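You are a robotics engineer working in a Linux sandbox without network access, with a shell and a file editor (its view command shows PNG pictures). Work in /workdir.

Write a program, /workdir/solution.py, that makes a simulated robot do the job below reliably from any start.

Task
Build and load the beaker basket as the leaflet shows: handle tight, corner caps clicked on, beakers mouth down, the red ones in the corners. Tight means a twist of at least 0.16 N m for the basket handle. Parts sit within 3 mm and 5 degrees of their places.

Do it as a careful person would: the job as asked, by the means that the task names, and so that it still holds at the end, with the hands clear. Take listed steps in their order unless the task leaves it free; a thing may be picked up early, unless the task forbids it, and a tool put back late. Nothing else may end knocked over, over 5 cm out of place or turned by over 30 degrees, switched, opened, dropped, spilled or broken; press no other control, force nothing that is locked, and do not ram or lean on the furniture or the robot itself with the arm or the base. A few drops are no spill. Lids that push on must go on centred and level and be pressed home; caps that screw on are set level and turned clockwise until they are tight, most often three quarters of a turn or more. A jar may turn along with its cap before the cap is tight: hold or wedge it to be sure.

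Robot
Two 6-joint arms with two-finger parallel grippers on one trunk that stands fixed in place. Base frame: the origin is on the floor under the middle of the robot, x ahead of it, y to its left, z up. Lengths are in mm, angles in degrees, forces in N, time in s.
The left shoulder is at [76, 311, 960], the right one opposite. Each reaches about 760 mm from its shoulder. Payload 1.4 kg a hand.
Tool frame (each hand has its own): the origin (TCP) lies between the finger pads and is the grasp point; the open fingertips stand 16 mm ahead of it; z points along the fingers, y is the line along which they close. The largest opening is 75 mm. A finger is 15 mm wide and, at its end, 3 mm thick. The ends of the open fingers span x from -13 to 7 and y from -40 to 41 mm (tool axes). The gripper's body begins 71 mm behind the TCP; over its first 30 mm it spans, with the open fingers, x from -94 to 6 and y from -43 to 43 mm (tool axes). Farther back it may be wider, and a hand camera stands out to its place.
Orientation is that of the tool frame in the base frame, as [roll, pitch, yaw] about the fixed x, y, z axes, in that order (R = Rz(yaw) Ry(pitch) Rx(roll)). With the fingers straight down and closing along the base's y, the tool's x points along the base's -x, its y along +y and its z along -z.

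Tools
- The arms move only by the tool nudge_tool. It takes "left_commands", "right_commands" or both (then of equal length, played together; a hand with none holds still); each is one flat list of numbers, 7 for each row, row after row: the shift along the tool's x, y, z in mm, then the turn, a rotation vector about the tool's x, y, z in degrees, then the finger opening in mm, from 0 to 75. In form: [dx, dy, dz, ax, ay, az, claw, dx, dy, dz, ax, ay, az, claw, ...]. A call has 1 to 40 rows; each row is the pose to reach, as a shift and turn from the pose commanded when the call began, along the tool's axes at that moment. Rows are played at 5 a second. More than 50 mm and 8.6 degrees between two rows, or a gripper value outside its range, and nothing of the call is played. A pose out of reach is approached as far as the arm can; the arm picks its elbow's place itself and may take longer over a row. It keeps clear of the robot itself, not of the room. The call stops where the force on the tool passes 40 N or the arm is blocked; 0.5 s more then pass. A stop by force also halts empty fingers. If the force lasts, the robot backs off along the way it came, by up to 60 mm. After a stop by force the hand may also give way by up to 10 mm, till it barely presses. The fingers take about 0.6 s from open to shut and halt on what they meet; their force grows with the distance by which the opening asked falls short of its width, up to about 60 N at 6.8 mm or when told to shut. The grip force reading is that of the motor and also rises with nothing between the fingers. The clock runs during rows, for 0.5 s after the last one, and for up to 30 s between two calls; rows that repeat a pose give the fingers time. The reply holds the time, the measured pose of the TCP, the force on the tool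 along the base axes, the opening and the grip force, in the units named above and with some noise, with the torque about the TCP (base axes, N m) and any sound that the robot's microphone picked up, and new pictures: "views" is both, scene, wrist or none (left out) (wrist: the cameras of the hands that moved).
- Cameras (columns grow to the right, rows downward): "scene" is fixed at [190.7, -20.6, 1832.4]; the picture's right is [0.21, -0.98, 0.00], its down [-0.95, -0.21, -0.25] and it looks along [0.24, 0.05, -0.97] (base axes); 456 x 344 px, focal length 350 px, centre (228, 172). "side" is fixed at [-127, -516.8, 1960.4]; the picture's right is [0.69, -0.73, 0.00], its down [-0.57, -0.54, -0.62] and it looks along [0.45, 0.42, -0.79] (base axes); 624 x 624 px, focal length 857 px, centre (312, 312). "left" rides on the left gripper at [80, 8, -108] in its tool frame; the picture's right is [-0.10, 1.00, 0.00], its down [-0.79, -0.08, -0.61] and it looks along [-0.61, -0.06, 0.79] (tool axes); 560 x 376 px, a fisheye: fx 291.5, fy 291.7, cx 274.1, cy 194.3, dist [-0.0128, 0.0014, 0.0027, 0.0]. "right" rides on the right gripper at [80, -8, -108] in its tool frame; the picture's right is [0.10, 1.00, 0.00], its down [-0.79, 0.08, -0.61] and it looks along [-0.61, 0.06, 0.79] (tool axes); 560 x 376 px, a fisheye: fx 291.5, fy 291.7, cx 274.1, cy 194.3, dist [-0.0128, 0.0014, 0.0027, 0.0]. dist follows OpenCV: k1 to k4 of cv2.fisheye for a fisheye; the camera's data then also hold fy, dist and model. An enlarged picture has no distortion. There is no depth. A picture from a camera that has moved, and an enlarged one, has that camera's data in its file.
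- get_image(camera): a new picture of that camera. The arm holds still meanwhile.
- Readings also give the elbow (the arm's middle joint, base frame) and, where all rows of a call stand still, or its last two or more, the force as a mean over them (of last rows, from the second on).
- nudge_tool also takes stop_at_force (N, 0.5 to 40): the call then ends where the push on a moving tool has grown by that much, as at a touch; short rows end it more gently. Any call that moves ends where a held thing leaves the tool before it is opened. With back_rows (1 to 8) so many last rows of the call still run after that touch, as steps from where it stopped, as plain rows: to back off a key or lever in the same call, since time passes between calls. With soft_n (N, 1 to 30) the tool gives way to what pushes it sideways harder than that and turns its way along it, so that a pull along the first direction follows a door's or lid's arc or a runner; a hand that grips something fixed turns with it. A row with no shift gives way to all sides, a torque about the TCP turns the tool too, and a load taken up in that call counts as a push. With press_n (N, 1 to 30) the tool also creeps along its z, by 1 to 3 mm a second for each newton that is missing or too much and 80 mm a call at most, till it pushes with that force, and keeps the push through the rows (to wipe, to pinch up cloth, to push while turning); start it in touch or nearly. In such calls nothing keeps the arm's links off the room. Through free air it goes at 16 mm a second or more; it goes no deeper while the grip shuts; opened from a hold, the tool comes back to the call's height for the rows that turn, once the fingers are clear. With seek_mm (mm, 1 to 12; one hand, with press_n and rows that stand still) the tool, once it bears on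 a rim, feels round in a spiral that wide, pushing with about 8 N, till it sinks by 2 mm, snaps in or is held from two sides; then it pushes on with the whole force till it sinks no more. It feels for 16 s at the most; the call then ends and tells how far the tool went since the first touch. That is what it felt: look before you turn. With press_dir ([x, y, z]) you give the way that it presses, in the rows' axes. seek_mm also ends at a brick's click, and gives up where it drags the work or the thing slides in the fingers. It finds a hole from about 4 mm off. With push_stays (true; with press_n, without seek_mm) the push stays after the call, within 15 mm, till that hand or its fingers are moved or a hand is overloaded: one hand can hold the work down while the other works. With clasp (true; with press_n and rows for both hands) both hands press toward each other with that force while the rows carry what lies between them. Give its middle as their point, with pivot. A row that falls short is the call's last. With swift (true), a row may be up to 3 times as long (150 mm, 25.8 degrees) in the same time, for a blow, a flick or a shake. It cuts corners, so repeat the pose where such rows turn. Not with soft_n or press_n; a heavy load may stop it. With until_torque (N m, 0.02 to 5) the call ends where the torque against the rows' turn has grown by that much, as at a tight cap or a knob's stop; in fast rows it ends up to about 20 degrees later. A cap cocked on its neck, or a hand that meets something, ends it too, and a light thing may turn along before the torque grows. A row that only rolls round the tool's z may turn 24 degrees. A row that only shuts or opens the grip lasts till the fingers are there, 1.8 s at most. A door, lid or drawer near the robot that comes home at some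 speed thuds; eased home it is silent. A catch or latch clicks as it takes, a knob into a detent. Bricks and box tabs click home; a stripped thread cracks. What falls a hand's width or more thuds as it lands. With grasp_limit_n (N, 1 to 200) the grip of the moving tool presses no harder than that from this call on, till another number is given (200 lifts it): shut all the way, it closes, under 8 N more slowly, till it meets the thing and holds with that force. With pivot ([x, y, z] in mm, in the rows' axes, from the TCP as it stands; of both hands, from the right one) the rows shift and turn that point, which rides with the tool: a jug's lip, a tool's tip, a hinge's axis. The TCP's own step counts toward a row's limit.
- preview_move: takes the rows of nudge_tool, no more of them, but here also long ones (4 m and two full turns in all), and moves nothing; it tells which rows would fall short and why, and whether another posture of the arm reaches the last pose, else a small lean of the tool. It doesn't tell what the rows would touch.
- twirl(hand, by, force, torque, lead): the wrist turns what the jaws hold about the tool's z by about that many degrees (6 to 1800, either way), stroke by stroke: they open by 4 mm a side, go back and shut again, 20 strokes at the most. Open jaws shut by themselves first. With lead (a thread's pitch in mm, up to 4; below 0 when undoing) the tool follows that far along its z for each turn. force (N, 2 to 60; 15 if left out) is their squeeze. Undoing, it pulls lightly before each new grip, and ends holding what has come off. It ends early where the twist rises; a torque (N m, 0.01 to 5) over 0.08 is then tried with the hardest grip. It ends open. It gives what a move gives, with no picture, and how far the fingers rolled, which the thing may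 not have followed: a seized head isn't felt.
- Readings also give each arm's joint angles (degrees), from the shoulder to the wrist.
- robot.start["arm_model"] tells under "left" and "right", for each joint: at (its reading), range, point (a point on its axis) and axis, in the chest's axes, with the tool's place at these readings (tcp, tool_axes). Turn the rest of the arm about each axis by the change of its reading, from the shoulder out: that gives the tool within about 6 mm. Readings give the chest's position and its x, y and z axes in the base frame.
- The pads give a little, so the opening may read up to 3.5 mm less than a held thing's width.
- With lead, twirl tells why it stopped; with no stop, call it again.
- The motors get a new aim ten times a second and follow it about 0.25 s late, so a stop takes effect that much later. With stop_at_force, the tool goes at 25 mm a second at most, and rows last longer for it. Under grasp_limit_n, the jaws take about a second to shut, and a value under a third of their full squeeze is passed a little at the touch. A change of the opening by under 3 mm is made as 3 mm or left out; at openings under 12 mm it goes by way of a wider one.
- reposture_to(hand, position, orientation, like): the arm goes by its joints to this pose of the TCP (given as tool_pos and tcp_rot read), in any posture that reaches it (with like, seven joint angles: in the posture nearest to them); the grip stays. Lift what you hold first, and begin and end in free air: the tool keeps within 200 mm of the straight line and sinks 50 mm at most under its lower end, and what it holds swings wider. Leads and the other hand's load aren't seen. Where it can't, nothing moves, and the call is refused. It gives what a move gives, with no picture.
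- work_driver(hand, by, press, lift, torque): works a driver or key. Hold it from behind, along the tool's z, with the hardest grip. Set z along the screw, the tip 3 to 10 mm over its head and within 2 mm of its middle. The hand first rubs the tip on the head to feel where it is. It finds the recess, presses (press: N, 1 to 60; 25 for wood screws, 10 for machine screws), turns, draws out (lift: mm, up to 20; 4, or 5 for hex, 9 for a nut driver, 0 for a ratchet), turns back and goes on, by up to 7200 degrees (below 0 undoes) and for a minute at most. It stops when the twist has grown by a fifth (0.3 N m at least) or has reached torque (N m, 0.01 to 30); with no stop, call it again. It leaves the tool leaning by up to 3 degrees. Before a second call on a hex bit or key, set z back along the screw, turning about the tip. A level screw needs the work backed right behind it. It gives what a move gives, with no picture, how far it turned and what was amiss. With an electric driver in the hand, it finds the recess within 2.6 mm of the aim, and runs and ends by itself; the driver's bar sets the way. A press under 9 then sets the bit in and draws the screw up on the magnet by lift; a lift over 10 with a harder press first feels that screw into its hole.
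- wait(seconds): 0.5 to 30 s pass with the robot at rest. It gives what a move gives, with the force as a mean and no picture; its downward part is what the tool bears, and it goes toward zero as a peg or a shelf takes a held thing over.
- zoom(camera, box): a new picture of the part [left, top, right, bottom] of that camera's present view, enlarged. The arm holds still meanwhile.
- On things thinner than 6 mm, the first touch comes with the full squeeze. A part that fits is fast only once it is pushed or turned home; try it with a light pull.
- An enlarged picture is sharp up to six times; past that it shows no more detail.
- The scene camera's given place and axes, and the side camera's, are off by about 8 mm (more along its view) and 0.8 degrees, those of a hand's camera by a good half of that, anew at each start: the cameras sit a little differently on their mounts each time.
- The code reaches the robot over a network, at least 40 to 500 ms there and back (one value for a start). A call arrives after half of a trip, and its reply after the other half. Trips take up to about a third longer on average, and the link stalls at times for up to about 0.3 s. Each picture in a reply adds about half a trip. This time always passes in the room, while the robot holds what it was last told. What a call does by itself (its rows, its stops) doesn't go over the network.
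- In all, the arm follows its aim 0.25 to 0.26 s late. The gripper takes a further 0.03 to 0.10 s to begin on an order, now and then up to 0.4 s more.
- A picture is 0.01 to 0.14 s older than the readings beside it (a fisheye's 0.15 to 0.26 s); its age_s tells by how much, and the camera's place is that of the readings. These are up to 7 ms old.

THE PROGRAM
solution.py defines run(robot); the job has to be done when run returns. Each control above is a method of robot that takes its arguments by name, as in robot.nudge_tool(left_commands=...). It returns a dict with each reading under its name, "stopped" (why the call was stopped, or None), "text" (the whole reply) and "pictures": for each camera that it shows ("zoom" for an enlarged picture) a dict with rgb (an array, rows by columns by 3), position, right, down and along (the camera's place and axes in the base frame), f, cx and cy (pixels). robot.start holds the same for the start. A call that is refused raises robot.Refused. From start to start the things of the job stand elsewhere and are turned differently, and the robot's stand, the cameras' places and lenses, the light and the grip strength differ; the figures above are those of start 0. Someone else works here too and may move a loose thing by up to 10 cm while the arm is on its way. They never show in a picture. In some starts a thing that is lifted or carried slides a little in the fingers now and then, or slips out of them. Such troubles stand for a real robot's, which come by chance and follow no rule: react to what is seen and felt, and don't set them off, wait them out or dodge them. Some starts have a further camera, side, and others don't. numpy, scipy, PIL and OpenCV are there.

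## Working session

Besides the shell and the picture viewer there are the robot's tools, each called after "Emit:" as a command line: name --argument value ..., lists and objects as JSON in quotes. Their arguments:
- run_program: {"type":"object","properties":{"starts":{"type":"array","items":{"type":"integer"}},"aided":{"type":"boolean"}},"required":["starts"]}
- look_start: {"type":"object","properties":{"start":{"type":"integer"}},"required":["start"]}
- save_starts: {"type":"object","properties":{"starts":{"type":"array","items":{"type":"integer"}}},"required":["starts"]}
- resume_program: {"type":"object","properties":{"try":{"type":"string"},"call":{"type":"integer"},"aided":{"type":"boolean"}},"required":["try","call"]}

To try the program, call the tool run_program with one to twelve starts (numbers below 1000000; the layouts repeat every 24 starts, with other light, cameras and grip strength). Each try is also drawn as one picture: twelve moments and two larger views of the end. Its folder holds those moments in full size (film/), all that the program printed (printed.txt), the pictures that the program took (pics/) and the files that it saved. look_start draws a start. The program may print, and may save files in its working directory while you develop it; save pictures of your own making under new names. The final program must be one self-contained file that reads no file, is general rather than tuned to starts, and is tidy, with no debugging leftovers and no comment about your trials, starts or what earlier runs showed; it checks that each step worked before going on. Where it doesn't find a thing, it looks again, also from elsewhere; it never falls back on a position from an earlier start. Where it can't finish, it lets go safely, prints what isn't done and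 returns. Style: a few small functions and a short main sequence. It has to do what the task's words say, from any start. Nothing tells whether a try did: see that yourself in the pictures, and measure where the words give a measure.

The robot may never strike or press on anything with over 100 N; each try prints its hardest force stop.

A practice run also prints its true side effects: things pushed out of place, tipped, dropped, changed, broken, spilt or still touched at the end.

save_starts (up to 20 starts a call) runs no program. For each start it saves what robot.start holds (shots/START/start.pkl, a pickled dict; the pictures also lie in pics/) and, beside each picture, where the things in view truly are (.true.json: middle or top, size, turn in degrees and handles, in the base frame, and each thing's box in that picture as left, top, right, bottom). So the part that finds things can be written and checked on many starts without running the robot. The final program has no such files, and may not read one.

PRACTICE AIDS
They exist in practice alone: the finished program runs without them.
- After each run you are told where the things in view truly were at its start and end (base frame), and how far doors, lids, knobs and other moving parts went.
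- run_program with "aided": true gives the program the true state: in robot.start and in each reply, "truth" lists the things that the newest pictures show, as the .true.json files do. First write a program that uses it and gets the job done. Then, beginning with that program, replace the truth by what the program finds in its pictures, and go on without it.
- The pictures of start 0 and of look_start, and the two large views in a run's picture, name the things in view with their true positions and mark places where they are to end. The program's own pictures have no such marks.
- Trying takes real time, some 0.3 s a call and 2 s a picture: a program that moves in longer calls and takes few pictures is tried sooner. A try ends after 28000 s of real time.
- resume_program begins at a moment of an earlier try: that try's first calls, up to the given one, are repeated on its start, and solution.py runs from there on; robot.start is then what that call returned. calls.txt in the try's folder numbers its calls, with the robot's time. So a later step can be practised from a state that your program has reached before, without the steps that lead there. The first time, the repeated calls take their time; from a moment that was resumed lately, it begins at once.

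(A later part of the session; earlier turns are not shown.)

View /workdir/tmp/a.png

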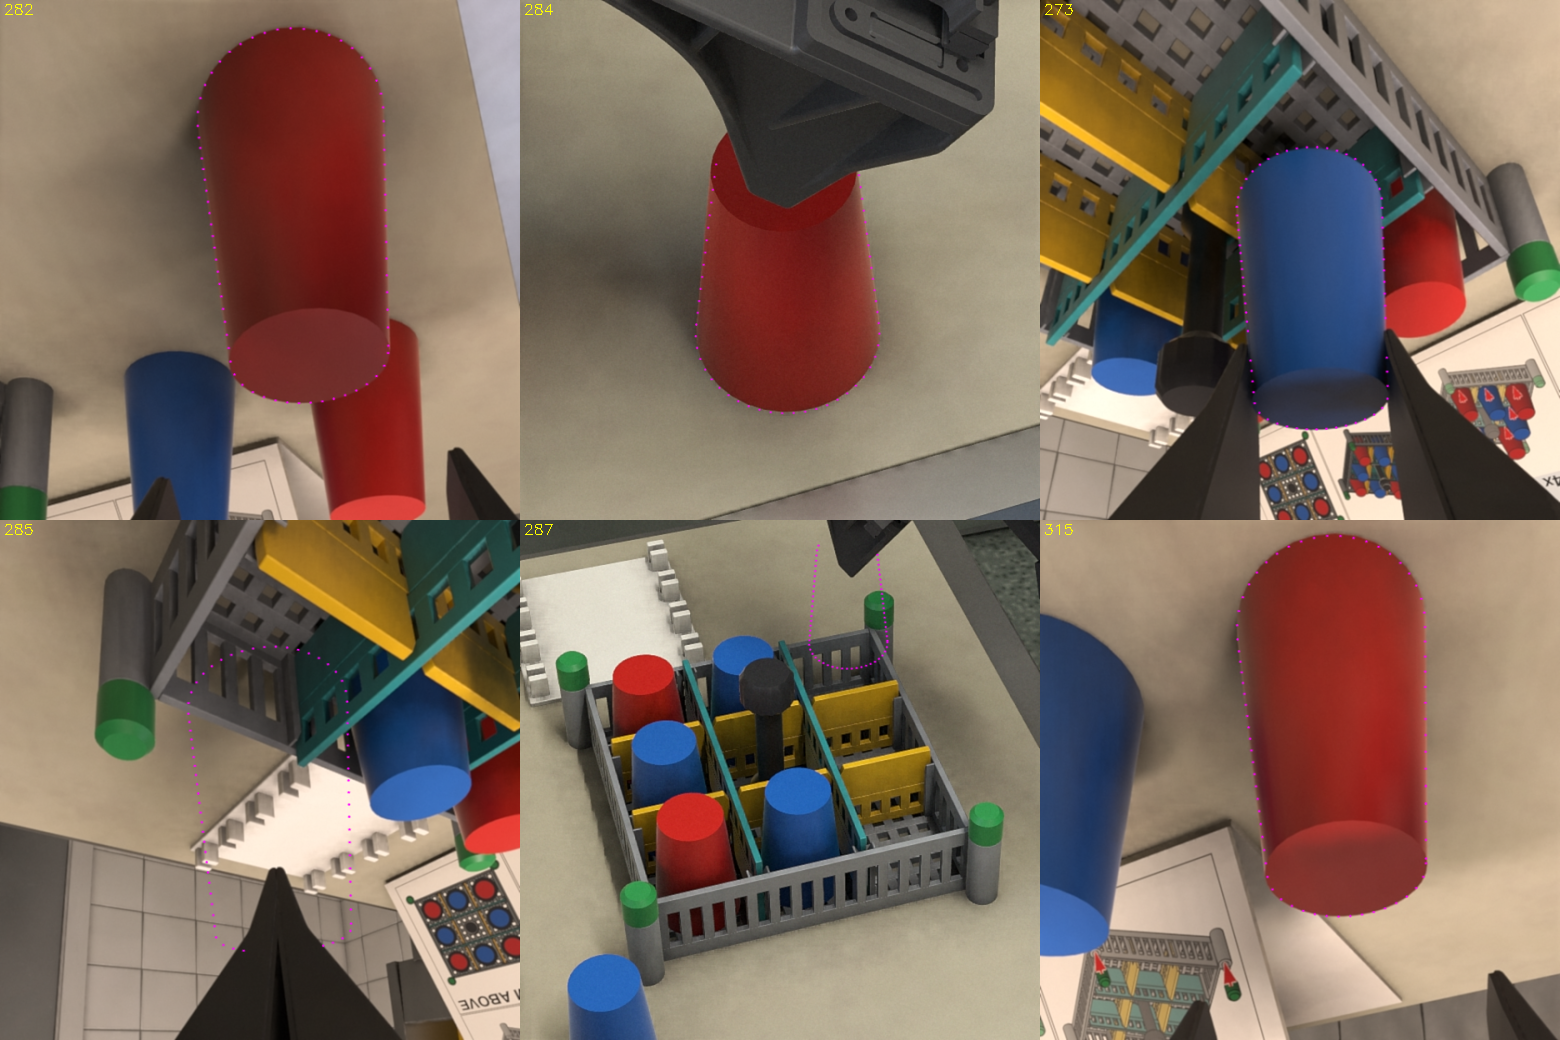

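```bash
cd /workdir && grep -vE "learn|stops so far" runs/023_start35/out.txt | awk '$1>318 && $1<400' | cut -c1-250 | awk '{$1=$1};1' | head -22; echo; grep -vE "learn|stops so far" runs/023_start40/out.txt | awk '$1>160 && $1<215' | cut -c1-250 | awk '{$1=$1};1' | head -12; grep -h "OFF" runs/023_*/out.txt | wc -l; grep -h "SITS" runs/023_*/out.txt | wc -l;  grep -h "OFF" runs/023_*/out.txt | cut -c1-80; grep -c "BASKET.* 26$" runs/023_*/out.txt
```

```text
322.0 line [-31.2 -1.47 36.22] err [-0.2 3.52 0.27 0.82 0.16 0.02]
322.0 refit teal [78, 79, 80] 0.86 239 at [-31.37 -1.18 62.44] moved [-0.05 -0.01 -0.3 -0.17 0.18 -0.02]
322.0 refit teal [78, 79, 80] 0.86 240 at [-31.37 -1.18 62.38] moved [-0.05 -0.01 -0.36 -0.2 0.27 -0.04]
325.6 line [-31.29 -0.16 6.82] err [-0.29 -0.16 0.83 0.03 0.23 -0.11]
328.2 push [-0. -0. -8.] [-31.29 -0.16 6.82] -> [-31.03 -0.53 6.76] F
328.2 refit teal [81, 82, 83] 0.84 211 at [-31.56 -0.96 32.84] moved [-0.15 -0.16 0.22 -0.24 0.02 0.03]
328.2 refit teal [81, 82, 83] 0.84 210 at [-31.54 -1.06 32.9 ] moved [-0.13 -0.26 0.28 -0.3 -0.01 0.05]
330.9 grip (14.6,) 14.3 0.1
333.1 line [-31.87 -0.45 90.51] err [-0.28 0.07 -2.14 -0.2 0.21 -0.02]
333.1 refit teal [84, 85, 86] 0.86 288 at [-31.51 -1.18 33.09] moved [ 0.05 -0.22 1.09 0.1 0.16 -0.02]
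333.1 SITS teal [-0.51 -1.18 1.09] tilt 0.4
333.1 TRUE divider [-32. -1. 32.] yaw 90.0 tilt 0
333.1 CHECKPOINT 205 4
333.1 PLAN black [ 0. 0. 10.] right from [ -97.93 -215.82 14.96] tilt 70 cost 8.1 at [ 0. 0. 95.] rooms [ 5.36 25. ] open 44.0 q [ 23. 65. 60. 73. 103. -16.] [ 39. 34. 123. -44. 109. 5.]
340.6 refit black [87, 88, 89] 0.77 259 at [ -96.89 -216.81 15.39] moved [ 1.04 -0.99 0.42 -1.28 1.74 -0.18]
344.9 line [ -63.35 -189.78 39.03] err [ 0.52 0.28 -0.34 -0. -0.17 -0.16]
344.9 align 1 calls [ 1.26 -3.75 -21.76] -> [-0.51 -0.29 0.34 0. 0.17 0.16]
346.9 line [ -63.4 -190.45 29.08] err [ 0.52 -0.43 13.72 0.19 0.24 0.34]
348.7 line [ -63.57 -189.85 29.11] err [ 0.32 0.19 13.75 0.11 0.13 0.43]
348.7 PRINT Setback: something is in the way of the hand
350.7 line [ -62.83 -189.61 60.55] err [ 0.74 0.24 -1.26 0.02 0.06 0.04]
376.8 refit black [90, 91, 92, 93, 94, 95] 0.24 531 at [ 0.4 -0.55 62.25] moved [ 0.4 -0.55 -0.26 0.27 0.05 -0.03]

163.3 line [-1.9 32.28 39.02] err [ 3.05 1.24 3.08 0.6 -0.99 -0.22]
163.3 refit yellow [21, 22, 23] 0.84 218 at [-1.49 31.1 66.69] moved [ 0.1 -0.11 0.7 0.12 -0.04 -0.01]
163.3 refit yellow [21, 22, 23] 0.84 217 at [-1.22 31.06 66.78] moved [ 0.37 -0.15 0.79 0.09 -0.04 -0.03]
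166.5 line [ 0.16 31.26 7.88] err [ 0.15 0.26 1.88 0.06 -0.18 0.15]
169.0 push [-0. -0. -8.] [ 0.16 31.26 7.88] -> [ 0.58 30.62 7.92] F
169.0 refit yellow [24, 25, 26] 0.75 211 at [ 0.05 30.75 33.43] moved [ 0.23 -0.09 -0.19 -0.29 -0.19 -0.1 ]
169.0 refit yellow [24, 25, 26] 0.75 211 at [ 0.19 30.7 33.49] moved [ 0.37 -0.14 -0.13 -0.48 -0.18 -0.08]
171.1 grip (14.6,) 14.3 0.2
173.2 line [-1.34 31.48 92.09] err [-0.67 -0.16 -4.01 -0.26 0.17 0.08]
173.2 refit yellow [27, 28, 29] 0.81 258 at [-0.34 31.18 32.61] moved [-0.39 0.42 0.62 1.04 0.26 0.21]
173.2 SITS yellow [-0.34 0.18 0.61] tilt 0.8
173.2 TRUE divider [ 0. 31. 32.] yaw 0.0 tilt 0
24
285
 242.7   OFF yellow [-4.44 -0.38  1.17] tilt 0.1
 292.1   OFF yellow [-4.02  0.02  0.97] tilt 0.5
1053.2   OFF blue [-0.11  3.09  0.85] tilt 0.3
1062.0   OFF red [ 1.79 -1.64  0.47] tilt 0.8
1187.5   OFF red [ 1.57 -2.16  0.73] tilt 1.1
1242.8   OFF blue [ 1.43 -2.45  0.59] tilt 0.5
1299.6   OFF blue [ 2.57 -0.47  0.67] tilt 0.3
1377.3   OFF blue [-0.1  -2.51  0.64] tilt 0.2
1429.8   OFF blue [ 0.17 -2.24  1.22] tilt 0.5
 174.4   OFF yellow [ 3.91 -0.87  1.28] tilt 0.8
1879.8   OFF red [ 2.12 -0.98  0.78] tilt 1.4
2056.5   OFF red [-0.47  2.55  0.85] tilt 0.9
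2056.5   OFF red [2.08 0.69 0.98] tilt 0.4
1353.7   OFF blue [-0.21  2.21  0.88] tilt 0.4
1477.7   OFF blue [ 2.2  -0.33  0.52] tilt 0.8
1548.0   OFF red [-0.88  2.29  0.9 ] tilt 0.7
1610.4   OFF blue [2.43 0.43 1.21] tilt 0.6
1103.0   OFF red [-3.36  0.9   0.3 ] tilt 0.3
1181.8   OFF blue [-1.73 -1.93  0.84] tilt 0.1
1229.2   OFF blue [ 1.28 -2.02  0.62] tilt 0.7
1058.0   OFF red [-0.3   2.25  0.42] tilt 0.4
1095.6   OFF blue [-2.14 -1.35  0.39] tilt 0.2
1141.8   OFF blue [-1.84 -1.42  0.43] tilt 0.4
 916.7   OFF blue [ 1.25 -2.08  0.55] tilt 0.2
runs/023_start25/out.txt:5
runs/023_start26/out.txt:6
runs/023_start27/out.txt:0
runs/023_start32/out.txt:35
runs/023_start33/out.txt:26
runs/023_start35/out.txt:38
runs/023_start38/out.txt:38
runs/023_start39/out.txt:1
runs/023_start40/out.txt:0
runs/023_start42/out.txt:0
runs/023_start44/out.txt:3
runs/023_start47/out.txt:6
```

```bash
cd /workdir && wc -l src/*.py
```

```text
   20 src/a_head.py
  109 src/b_geometry.py
   94 src/c_shapes.py
  244 src/d_views.py
  148 src/e_parts.py
  289 src/f_arm.py
   96 src/g_plan.py
  276 src/h_cell.py
  262 src/i_skills.py
   78 src/j_main.py
 1616 total
```

```bash
cd /workdir && cat src/a_head.py src/b_geometry.py src/c_shapes.py
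```

```text
"""Builds and loads the beaker basket: dividers, handle, corner caps, beakers.

All places are in the basket's frame (origin on the table under its middle). Each arm measures
its own errors on pictures of the basket; the parts are found as outlines in the pictures.
"""
from collections import Counter
from contextlib import suppress

import cv2
import numpy as np
from scipy.spatial import cKDTree
from scipy.spatial.transform import Rotation

cv2.setNumThreads(1)


class Trouble(Exception):
    """A step did not work out."""


# ---------------------------------------------------------------- geometry

X, Y, Z = np.eye(3)
DOWN = np.diag([-1., 1, -1])


def turn(axis, angle):
    """Rotation matrices about a coordinate axis (0, 1, 2), for any shape of angles in degrees."""
    a = np.radians(np.asarray(angle, float))
    R = np.zeros(a.shape + (3, 3))
    i, j = (axis + 1) % 3, (axis + 2) % 3
    R[..., axis, axis] = 1
    R[..., i, i] = R[..., j, j] = np.cos(a)
    R[..., j, i] = np.sin(a)
    R[..., i, j] = -np.sin(a)
    return R


def rot(v):
    return cv2.Rodrigues(np.radians(np.asarray(v, float)))[0]


def rotvec(R):
    return np.degrees(Rotation.from_matrix(R).as_rotvec())


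def pose(R=np.eye(3), p=(0, 0, 0)):
    R, p = np.asarray(R, float), np.asarray(p, float)
    T = np.zeros(np.broadcast_shapes(R.shape[:-2], p.shape[:-1]) + (4, 4))
    T[..., :3, :3], T[..., :3, 3], T[..., 3, 3] = R, p, 1
    return T


def inv(T):
    return np.linalg.inv(T)


def apply(T, P):
    return np.asarray(P, float) @ np.swapaxes(T[..., :3, :3], -1, -2) + (T[..., None, :3, 3] if T.ndim > 2 else T[:3, 3])


def shifted(T, d):
    return pose(p=d) @ T


def nudged(T, x, centre):
    """T turned by x[3:] about centre and shifted by x[:3]."""
    R = rot(x[3:6])
    return pose(R, centre - R @ centre + x[:3]) @ T


def offset(A, B, centre):
    """The nudge about centre that takes pose B to pose A."""
    D = A @ inv(B)
    return np.r_[apply(D, centre) - centre, rotvec(D[:3, :3])]


def unit(v):
    return v / (np.linalg.norm(v, axis=-1, keepdims=True) + 1e-9)


def norm(v):
    return np.linalg.norm(v, axis=-1)


def aim(yaw, tilt, lean=0):
    """Fingers down, then turned by yaw, tilted away from the camera's side and leant sideways."""
    return turn(2, yaw) @ DOWN @ turn(1, -np.asarray(tilt, float)) @ turn(0, lean)


# ---------------------------------------------------------------- the arm's links

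SHOULDER, UPPER, FORE, WRIST, HAND = 20., 264., np.array([245., 0, 60]), 74., np.array([44., 0, 166.3])
JOINTS = [0, 1, 3, 4, 5, 6]


def links(q, sign):
    """Tool pose, joint points and joint axes from the shoulder's foot; sign is 1 for the right arm."""
    q = np.asarray(q, float)
    R0 = turn(2, sign * q[..., 0])
    R3 = R0 @ turn(1, q[..., 1:4].sum(-1) - 180)
    R4 = R3 @ turn(0, sign * (90 - q[..., 4]))
    R = R4 @ turn(2, -sign * q[..., 5]) @ DOWN
    p1 = R0 @ (SHOULDER * X)
    p2 = p1 + R0 @ turn(1, q[..., 1]) @ (UPPER * Z)
    p3 = p2 + R0 @ turn(1, q[..., 1] + q[..., 2] - 90) @ FORE
    p4 = p3 - R3 @ (WRIST * Z)
    axes = [sign * R0[..., 2]] + [R0[..., 1]] * 3 + [-sign * R3[..., 0], -sign * R4[..., 2]]
    return pose(R, p4 + R @ HAND), np.stack([0 * p1, p1, p2, p3, p4, p4], -2), np.stack(axes, -2)


def solve_links(T, sign):
    """Joint angles for tool poses, elbow up; an elbow angle of 0 marks a pose out of reach."""
    w = T[..., :3, 3] - T[..., :3, :3] @ HAND
    yaw = np.degrees(np.arctan2(w[..., 1], w[..., 0]))
    M = turn(2, -yaw) @ T[..., :3, :3] @ DOWN
    pitch = np.arctan2(M[..., 0, 2], M[..., 2, 2])
    r = np.hypot(w[..., 0], w[..., 1]) - SHOULDER + WRIST * np.sin(pitch)
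    h = w[..., 2] + WRIST * np.cos(pitch)
    fore = norm(FORE)
    c = (r * r + h * h - UPPER ** 2 - fore ** 2) / (2 * UPPER * fore)
    bend = np.arccos(np.clip(c, -1, 1))
    q1 = np.degrees(np.arctan2(r, h) - np.arctan2(fore * np.sin(bend), UPPER + fore * np.cos(bend)))
    q2 = np.degrees(bend + np.arctan2(FORE[2], FORE[0]))
    return np.stack([sign * yaw, q1, np.where(c < 1, q2, 0), np.degrees(pitch) + 180 - q1 - q2,
                     90 + sign * np.degrees(np.arcsin(np.clip(M[..., 1, 2], -1, 1))),
                     -sign * np.degrees(np.arctan2(M[..., 1, 0], M[..., 1, 1]))], -1)


# ---------------------------------------------------------------- shapes

def box(z0, z1, half_x, half_y, x=0, y=0):
    return x, y, z0, z1, half_x, half_y, 0, 0


def cone(z0, z1, r0, r1, x=0, y=0):
    return x, y, z0, z1, 0, 0, r0, r1


FLOOR, RIM, WALL, PITCH, SLOT, CELL, POST, PEG, BOSS, STUD = 6, 50, 91, 12.714, 31, 62, 100, 60, 10, 24
CORNERS = [(1, -1), (1, 1), (-1, -1), (-1, 1)]
SIDES = [(1, 0), (0, -1), (0, 1), (-1, 0)]
DIVIDER, BEAKER = [box(0, 52, 90, 2)], [cone(0, 72, 24.5, 18)]
SHAPES = {
    'yellow': DIVIDER, 'teal': DIVIDER, 'red': BEAKER, 'blue': BEAKER,
    'green': [cone(0, 16, 9.75, 9.75), cone(16, 19, 9.75, 6.9)],
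    'black': [cone(0, 15, 12.8, 12.8), cone(15, 22, 12.8, 7.6), cone(22, 78.5, 7.6, 7.6), cone(78.5, 87, 7.6, 15.5),
              cone(87, 101.5, 15.5, 15.5), cone(101.5, 105, 15.5, 13.2)],
    'basket': [box(0, RIM, 2, WALL + 4, x=s * (WALL + 2)) for s in (-1, 1)]
    + [box(0, RIM, WALL + 4, 2, y=s * (WALL + 2)) for s in (-1, 1)]
    + [cone(0, top, r, r, a * POST, b * POST) for a, b in CORNERS for top, r in ((RIM, 9.3), (PEG, 4.9))]
    + [cone(0, BOSS, 14, 14), cone(0, STUD, 4, 4), box(0, FLOOR, WALL, WALL)],
}


def ring(count):
    angle = np.arange(count) * 2 * np.pi / count
    return np.c_[np.cos(angle), np.sin(angle), np.zeros(count)]


def vertices(piece):
    x, y, z0, z1, half_x, half_y, r0, r1 = piece
    if r0:
        return np.vstack([ring(40) * r0 + (x, y, z0), ring(40) * r1 + (x, y, z1)])
    return np.array([(x + a * half_x, y + b * half_y, z) for a, b in CORNERS for z in (z0, z1)], float)


class Thing:
    """A union of boxes and cones at a pose."""

    def __init__(self, kind, T=np.eye(4), pieces=None):
        self.kind, self.pose = kind, T
        self.pieces = np.array(SHAPES[kind] if pieces is None else pieces, float)
        self.hulls = [vertices(piece) for piece in self.pieces]
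        self.height = self.pieces[:, 3].max()
        self.radius = norm(np.vstack(self.hulls) - Z * self.height / 2).max()
        self.round = bool(self.pieces[0, 6])

    @property
    def centre(self):
        return apply(self.pose, Z * self.height / 2)

    def points(self):
        return apply(self.pose, np.vstack(self.hulls))

    def skin(self):
        """Points spread over the surface, in the thing's own frame."""
        if self.round:
            ends = [(hull[:40:5], hull[40::5]) for hull in self.hulls]
            return np.vstack([a + (b - a) * t for a, b in ends for t in np.linspace(.1, .9, int(np.ptp([a, b], 0)[0, 2] / 18) + 2)])
        return np.array([(x, 0, z) for x in np.linspace(-88, 88, 13) for z in (2, 18, 34, 50)])

    def distance(self, P):
        """Signed distance of points from the surface."""
        Q = apply(inv(self.pose), P)[..., None, :]
        x, y, z0, z1, half_x, half_y, r0, r1 = self.pieces.T
        a, b = np.abs(Q[..., 0] - x) - half_x, np.abs(Q[..., 1] - y) - half_y
        side = np.hypot(np.maximum(a, 0), np.maximum(b, 0)) + np.minimum(np.maximum(a, b), 0)
        side -= r0 + (r1 - r0) * np.clip((Q[..., 2] - z0) / (z1 - z0), 0, 1)
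        end = np.maximum(z0 - Q[..., 2], Q[..., 2] - z1)
        return (np.hypot(np.maximum(side, 0), np.maximum(end, 0)) + np.minimum(np.maximum(side, end), 0)).min(-1)

    def may_hide(self, other, eye):
        ray = other.centre - eye
        along = np.clip((self.centre - eye) @ ray / (ray @ ray), 0, 1)
        return norm(eye + along * ray - self.centre) < self.radius + other.radius

    def hides(self, P, eye):
        """Which points the pieces' boxes hide from the eye."""
        x, y, z0, z1, half_x, half_y, r0, r1 = self.pieces.T
        r = .4 * (r0 + r1) - .3
        low, high = np.c_[x - half_x - r, y - half_y - r, z0], np.c_[x + half_x + r, y + half_y + r, z1 - .3]
        back = inv(self.pose)
        Q = apply(back, P)[:, None]
        ray = apply(back, eye) - Q + 1e-7
        a, b = (low - Q) / ray, (high - Q) / ray
        return (np.minimum(np.maximum(a, b).min(2), 1) > np.maximum(np.minimum(a, b).max(2), 0)).any(1)


LEAFLET = Thing('leaflet', pose(turn(1, 25), (185, -10, 0)), [box(0, 260, 10, 200, 10)])
RACK = Thing('rack', pose(p=(65, -206, 0)), [box(0, 24, 70, 66)])
```

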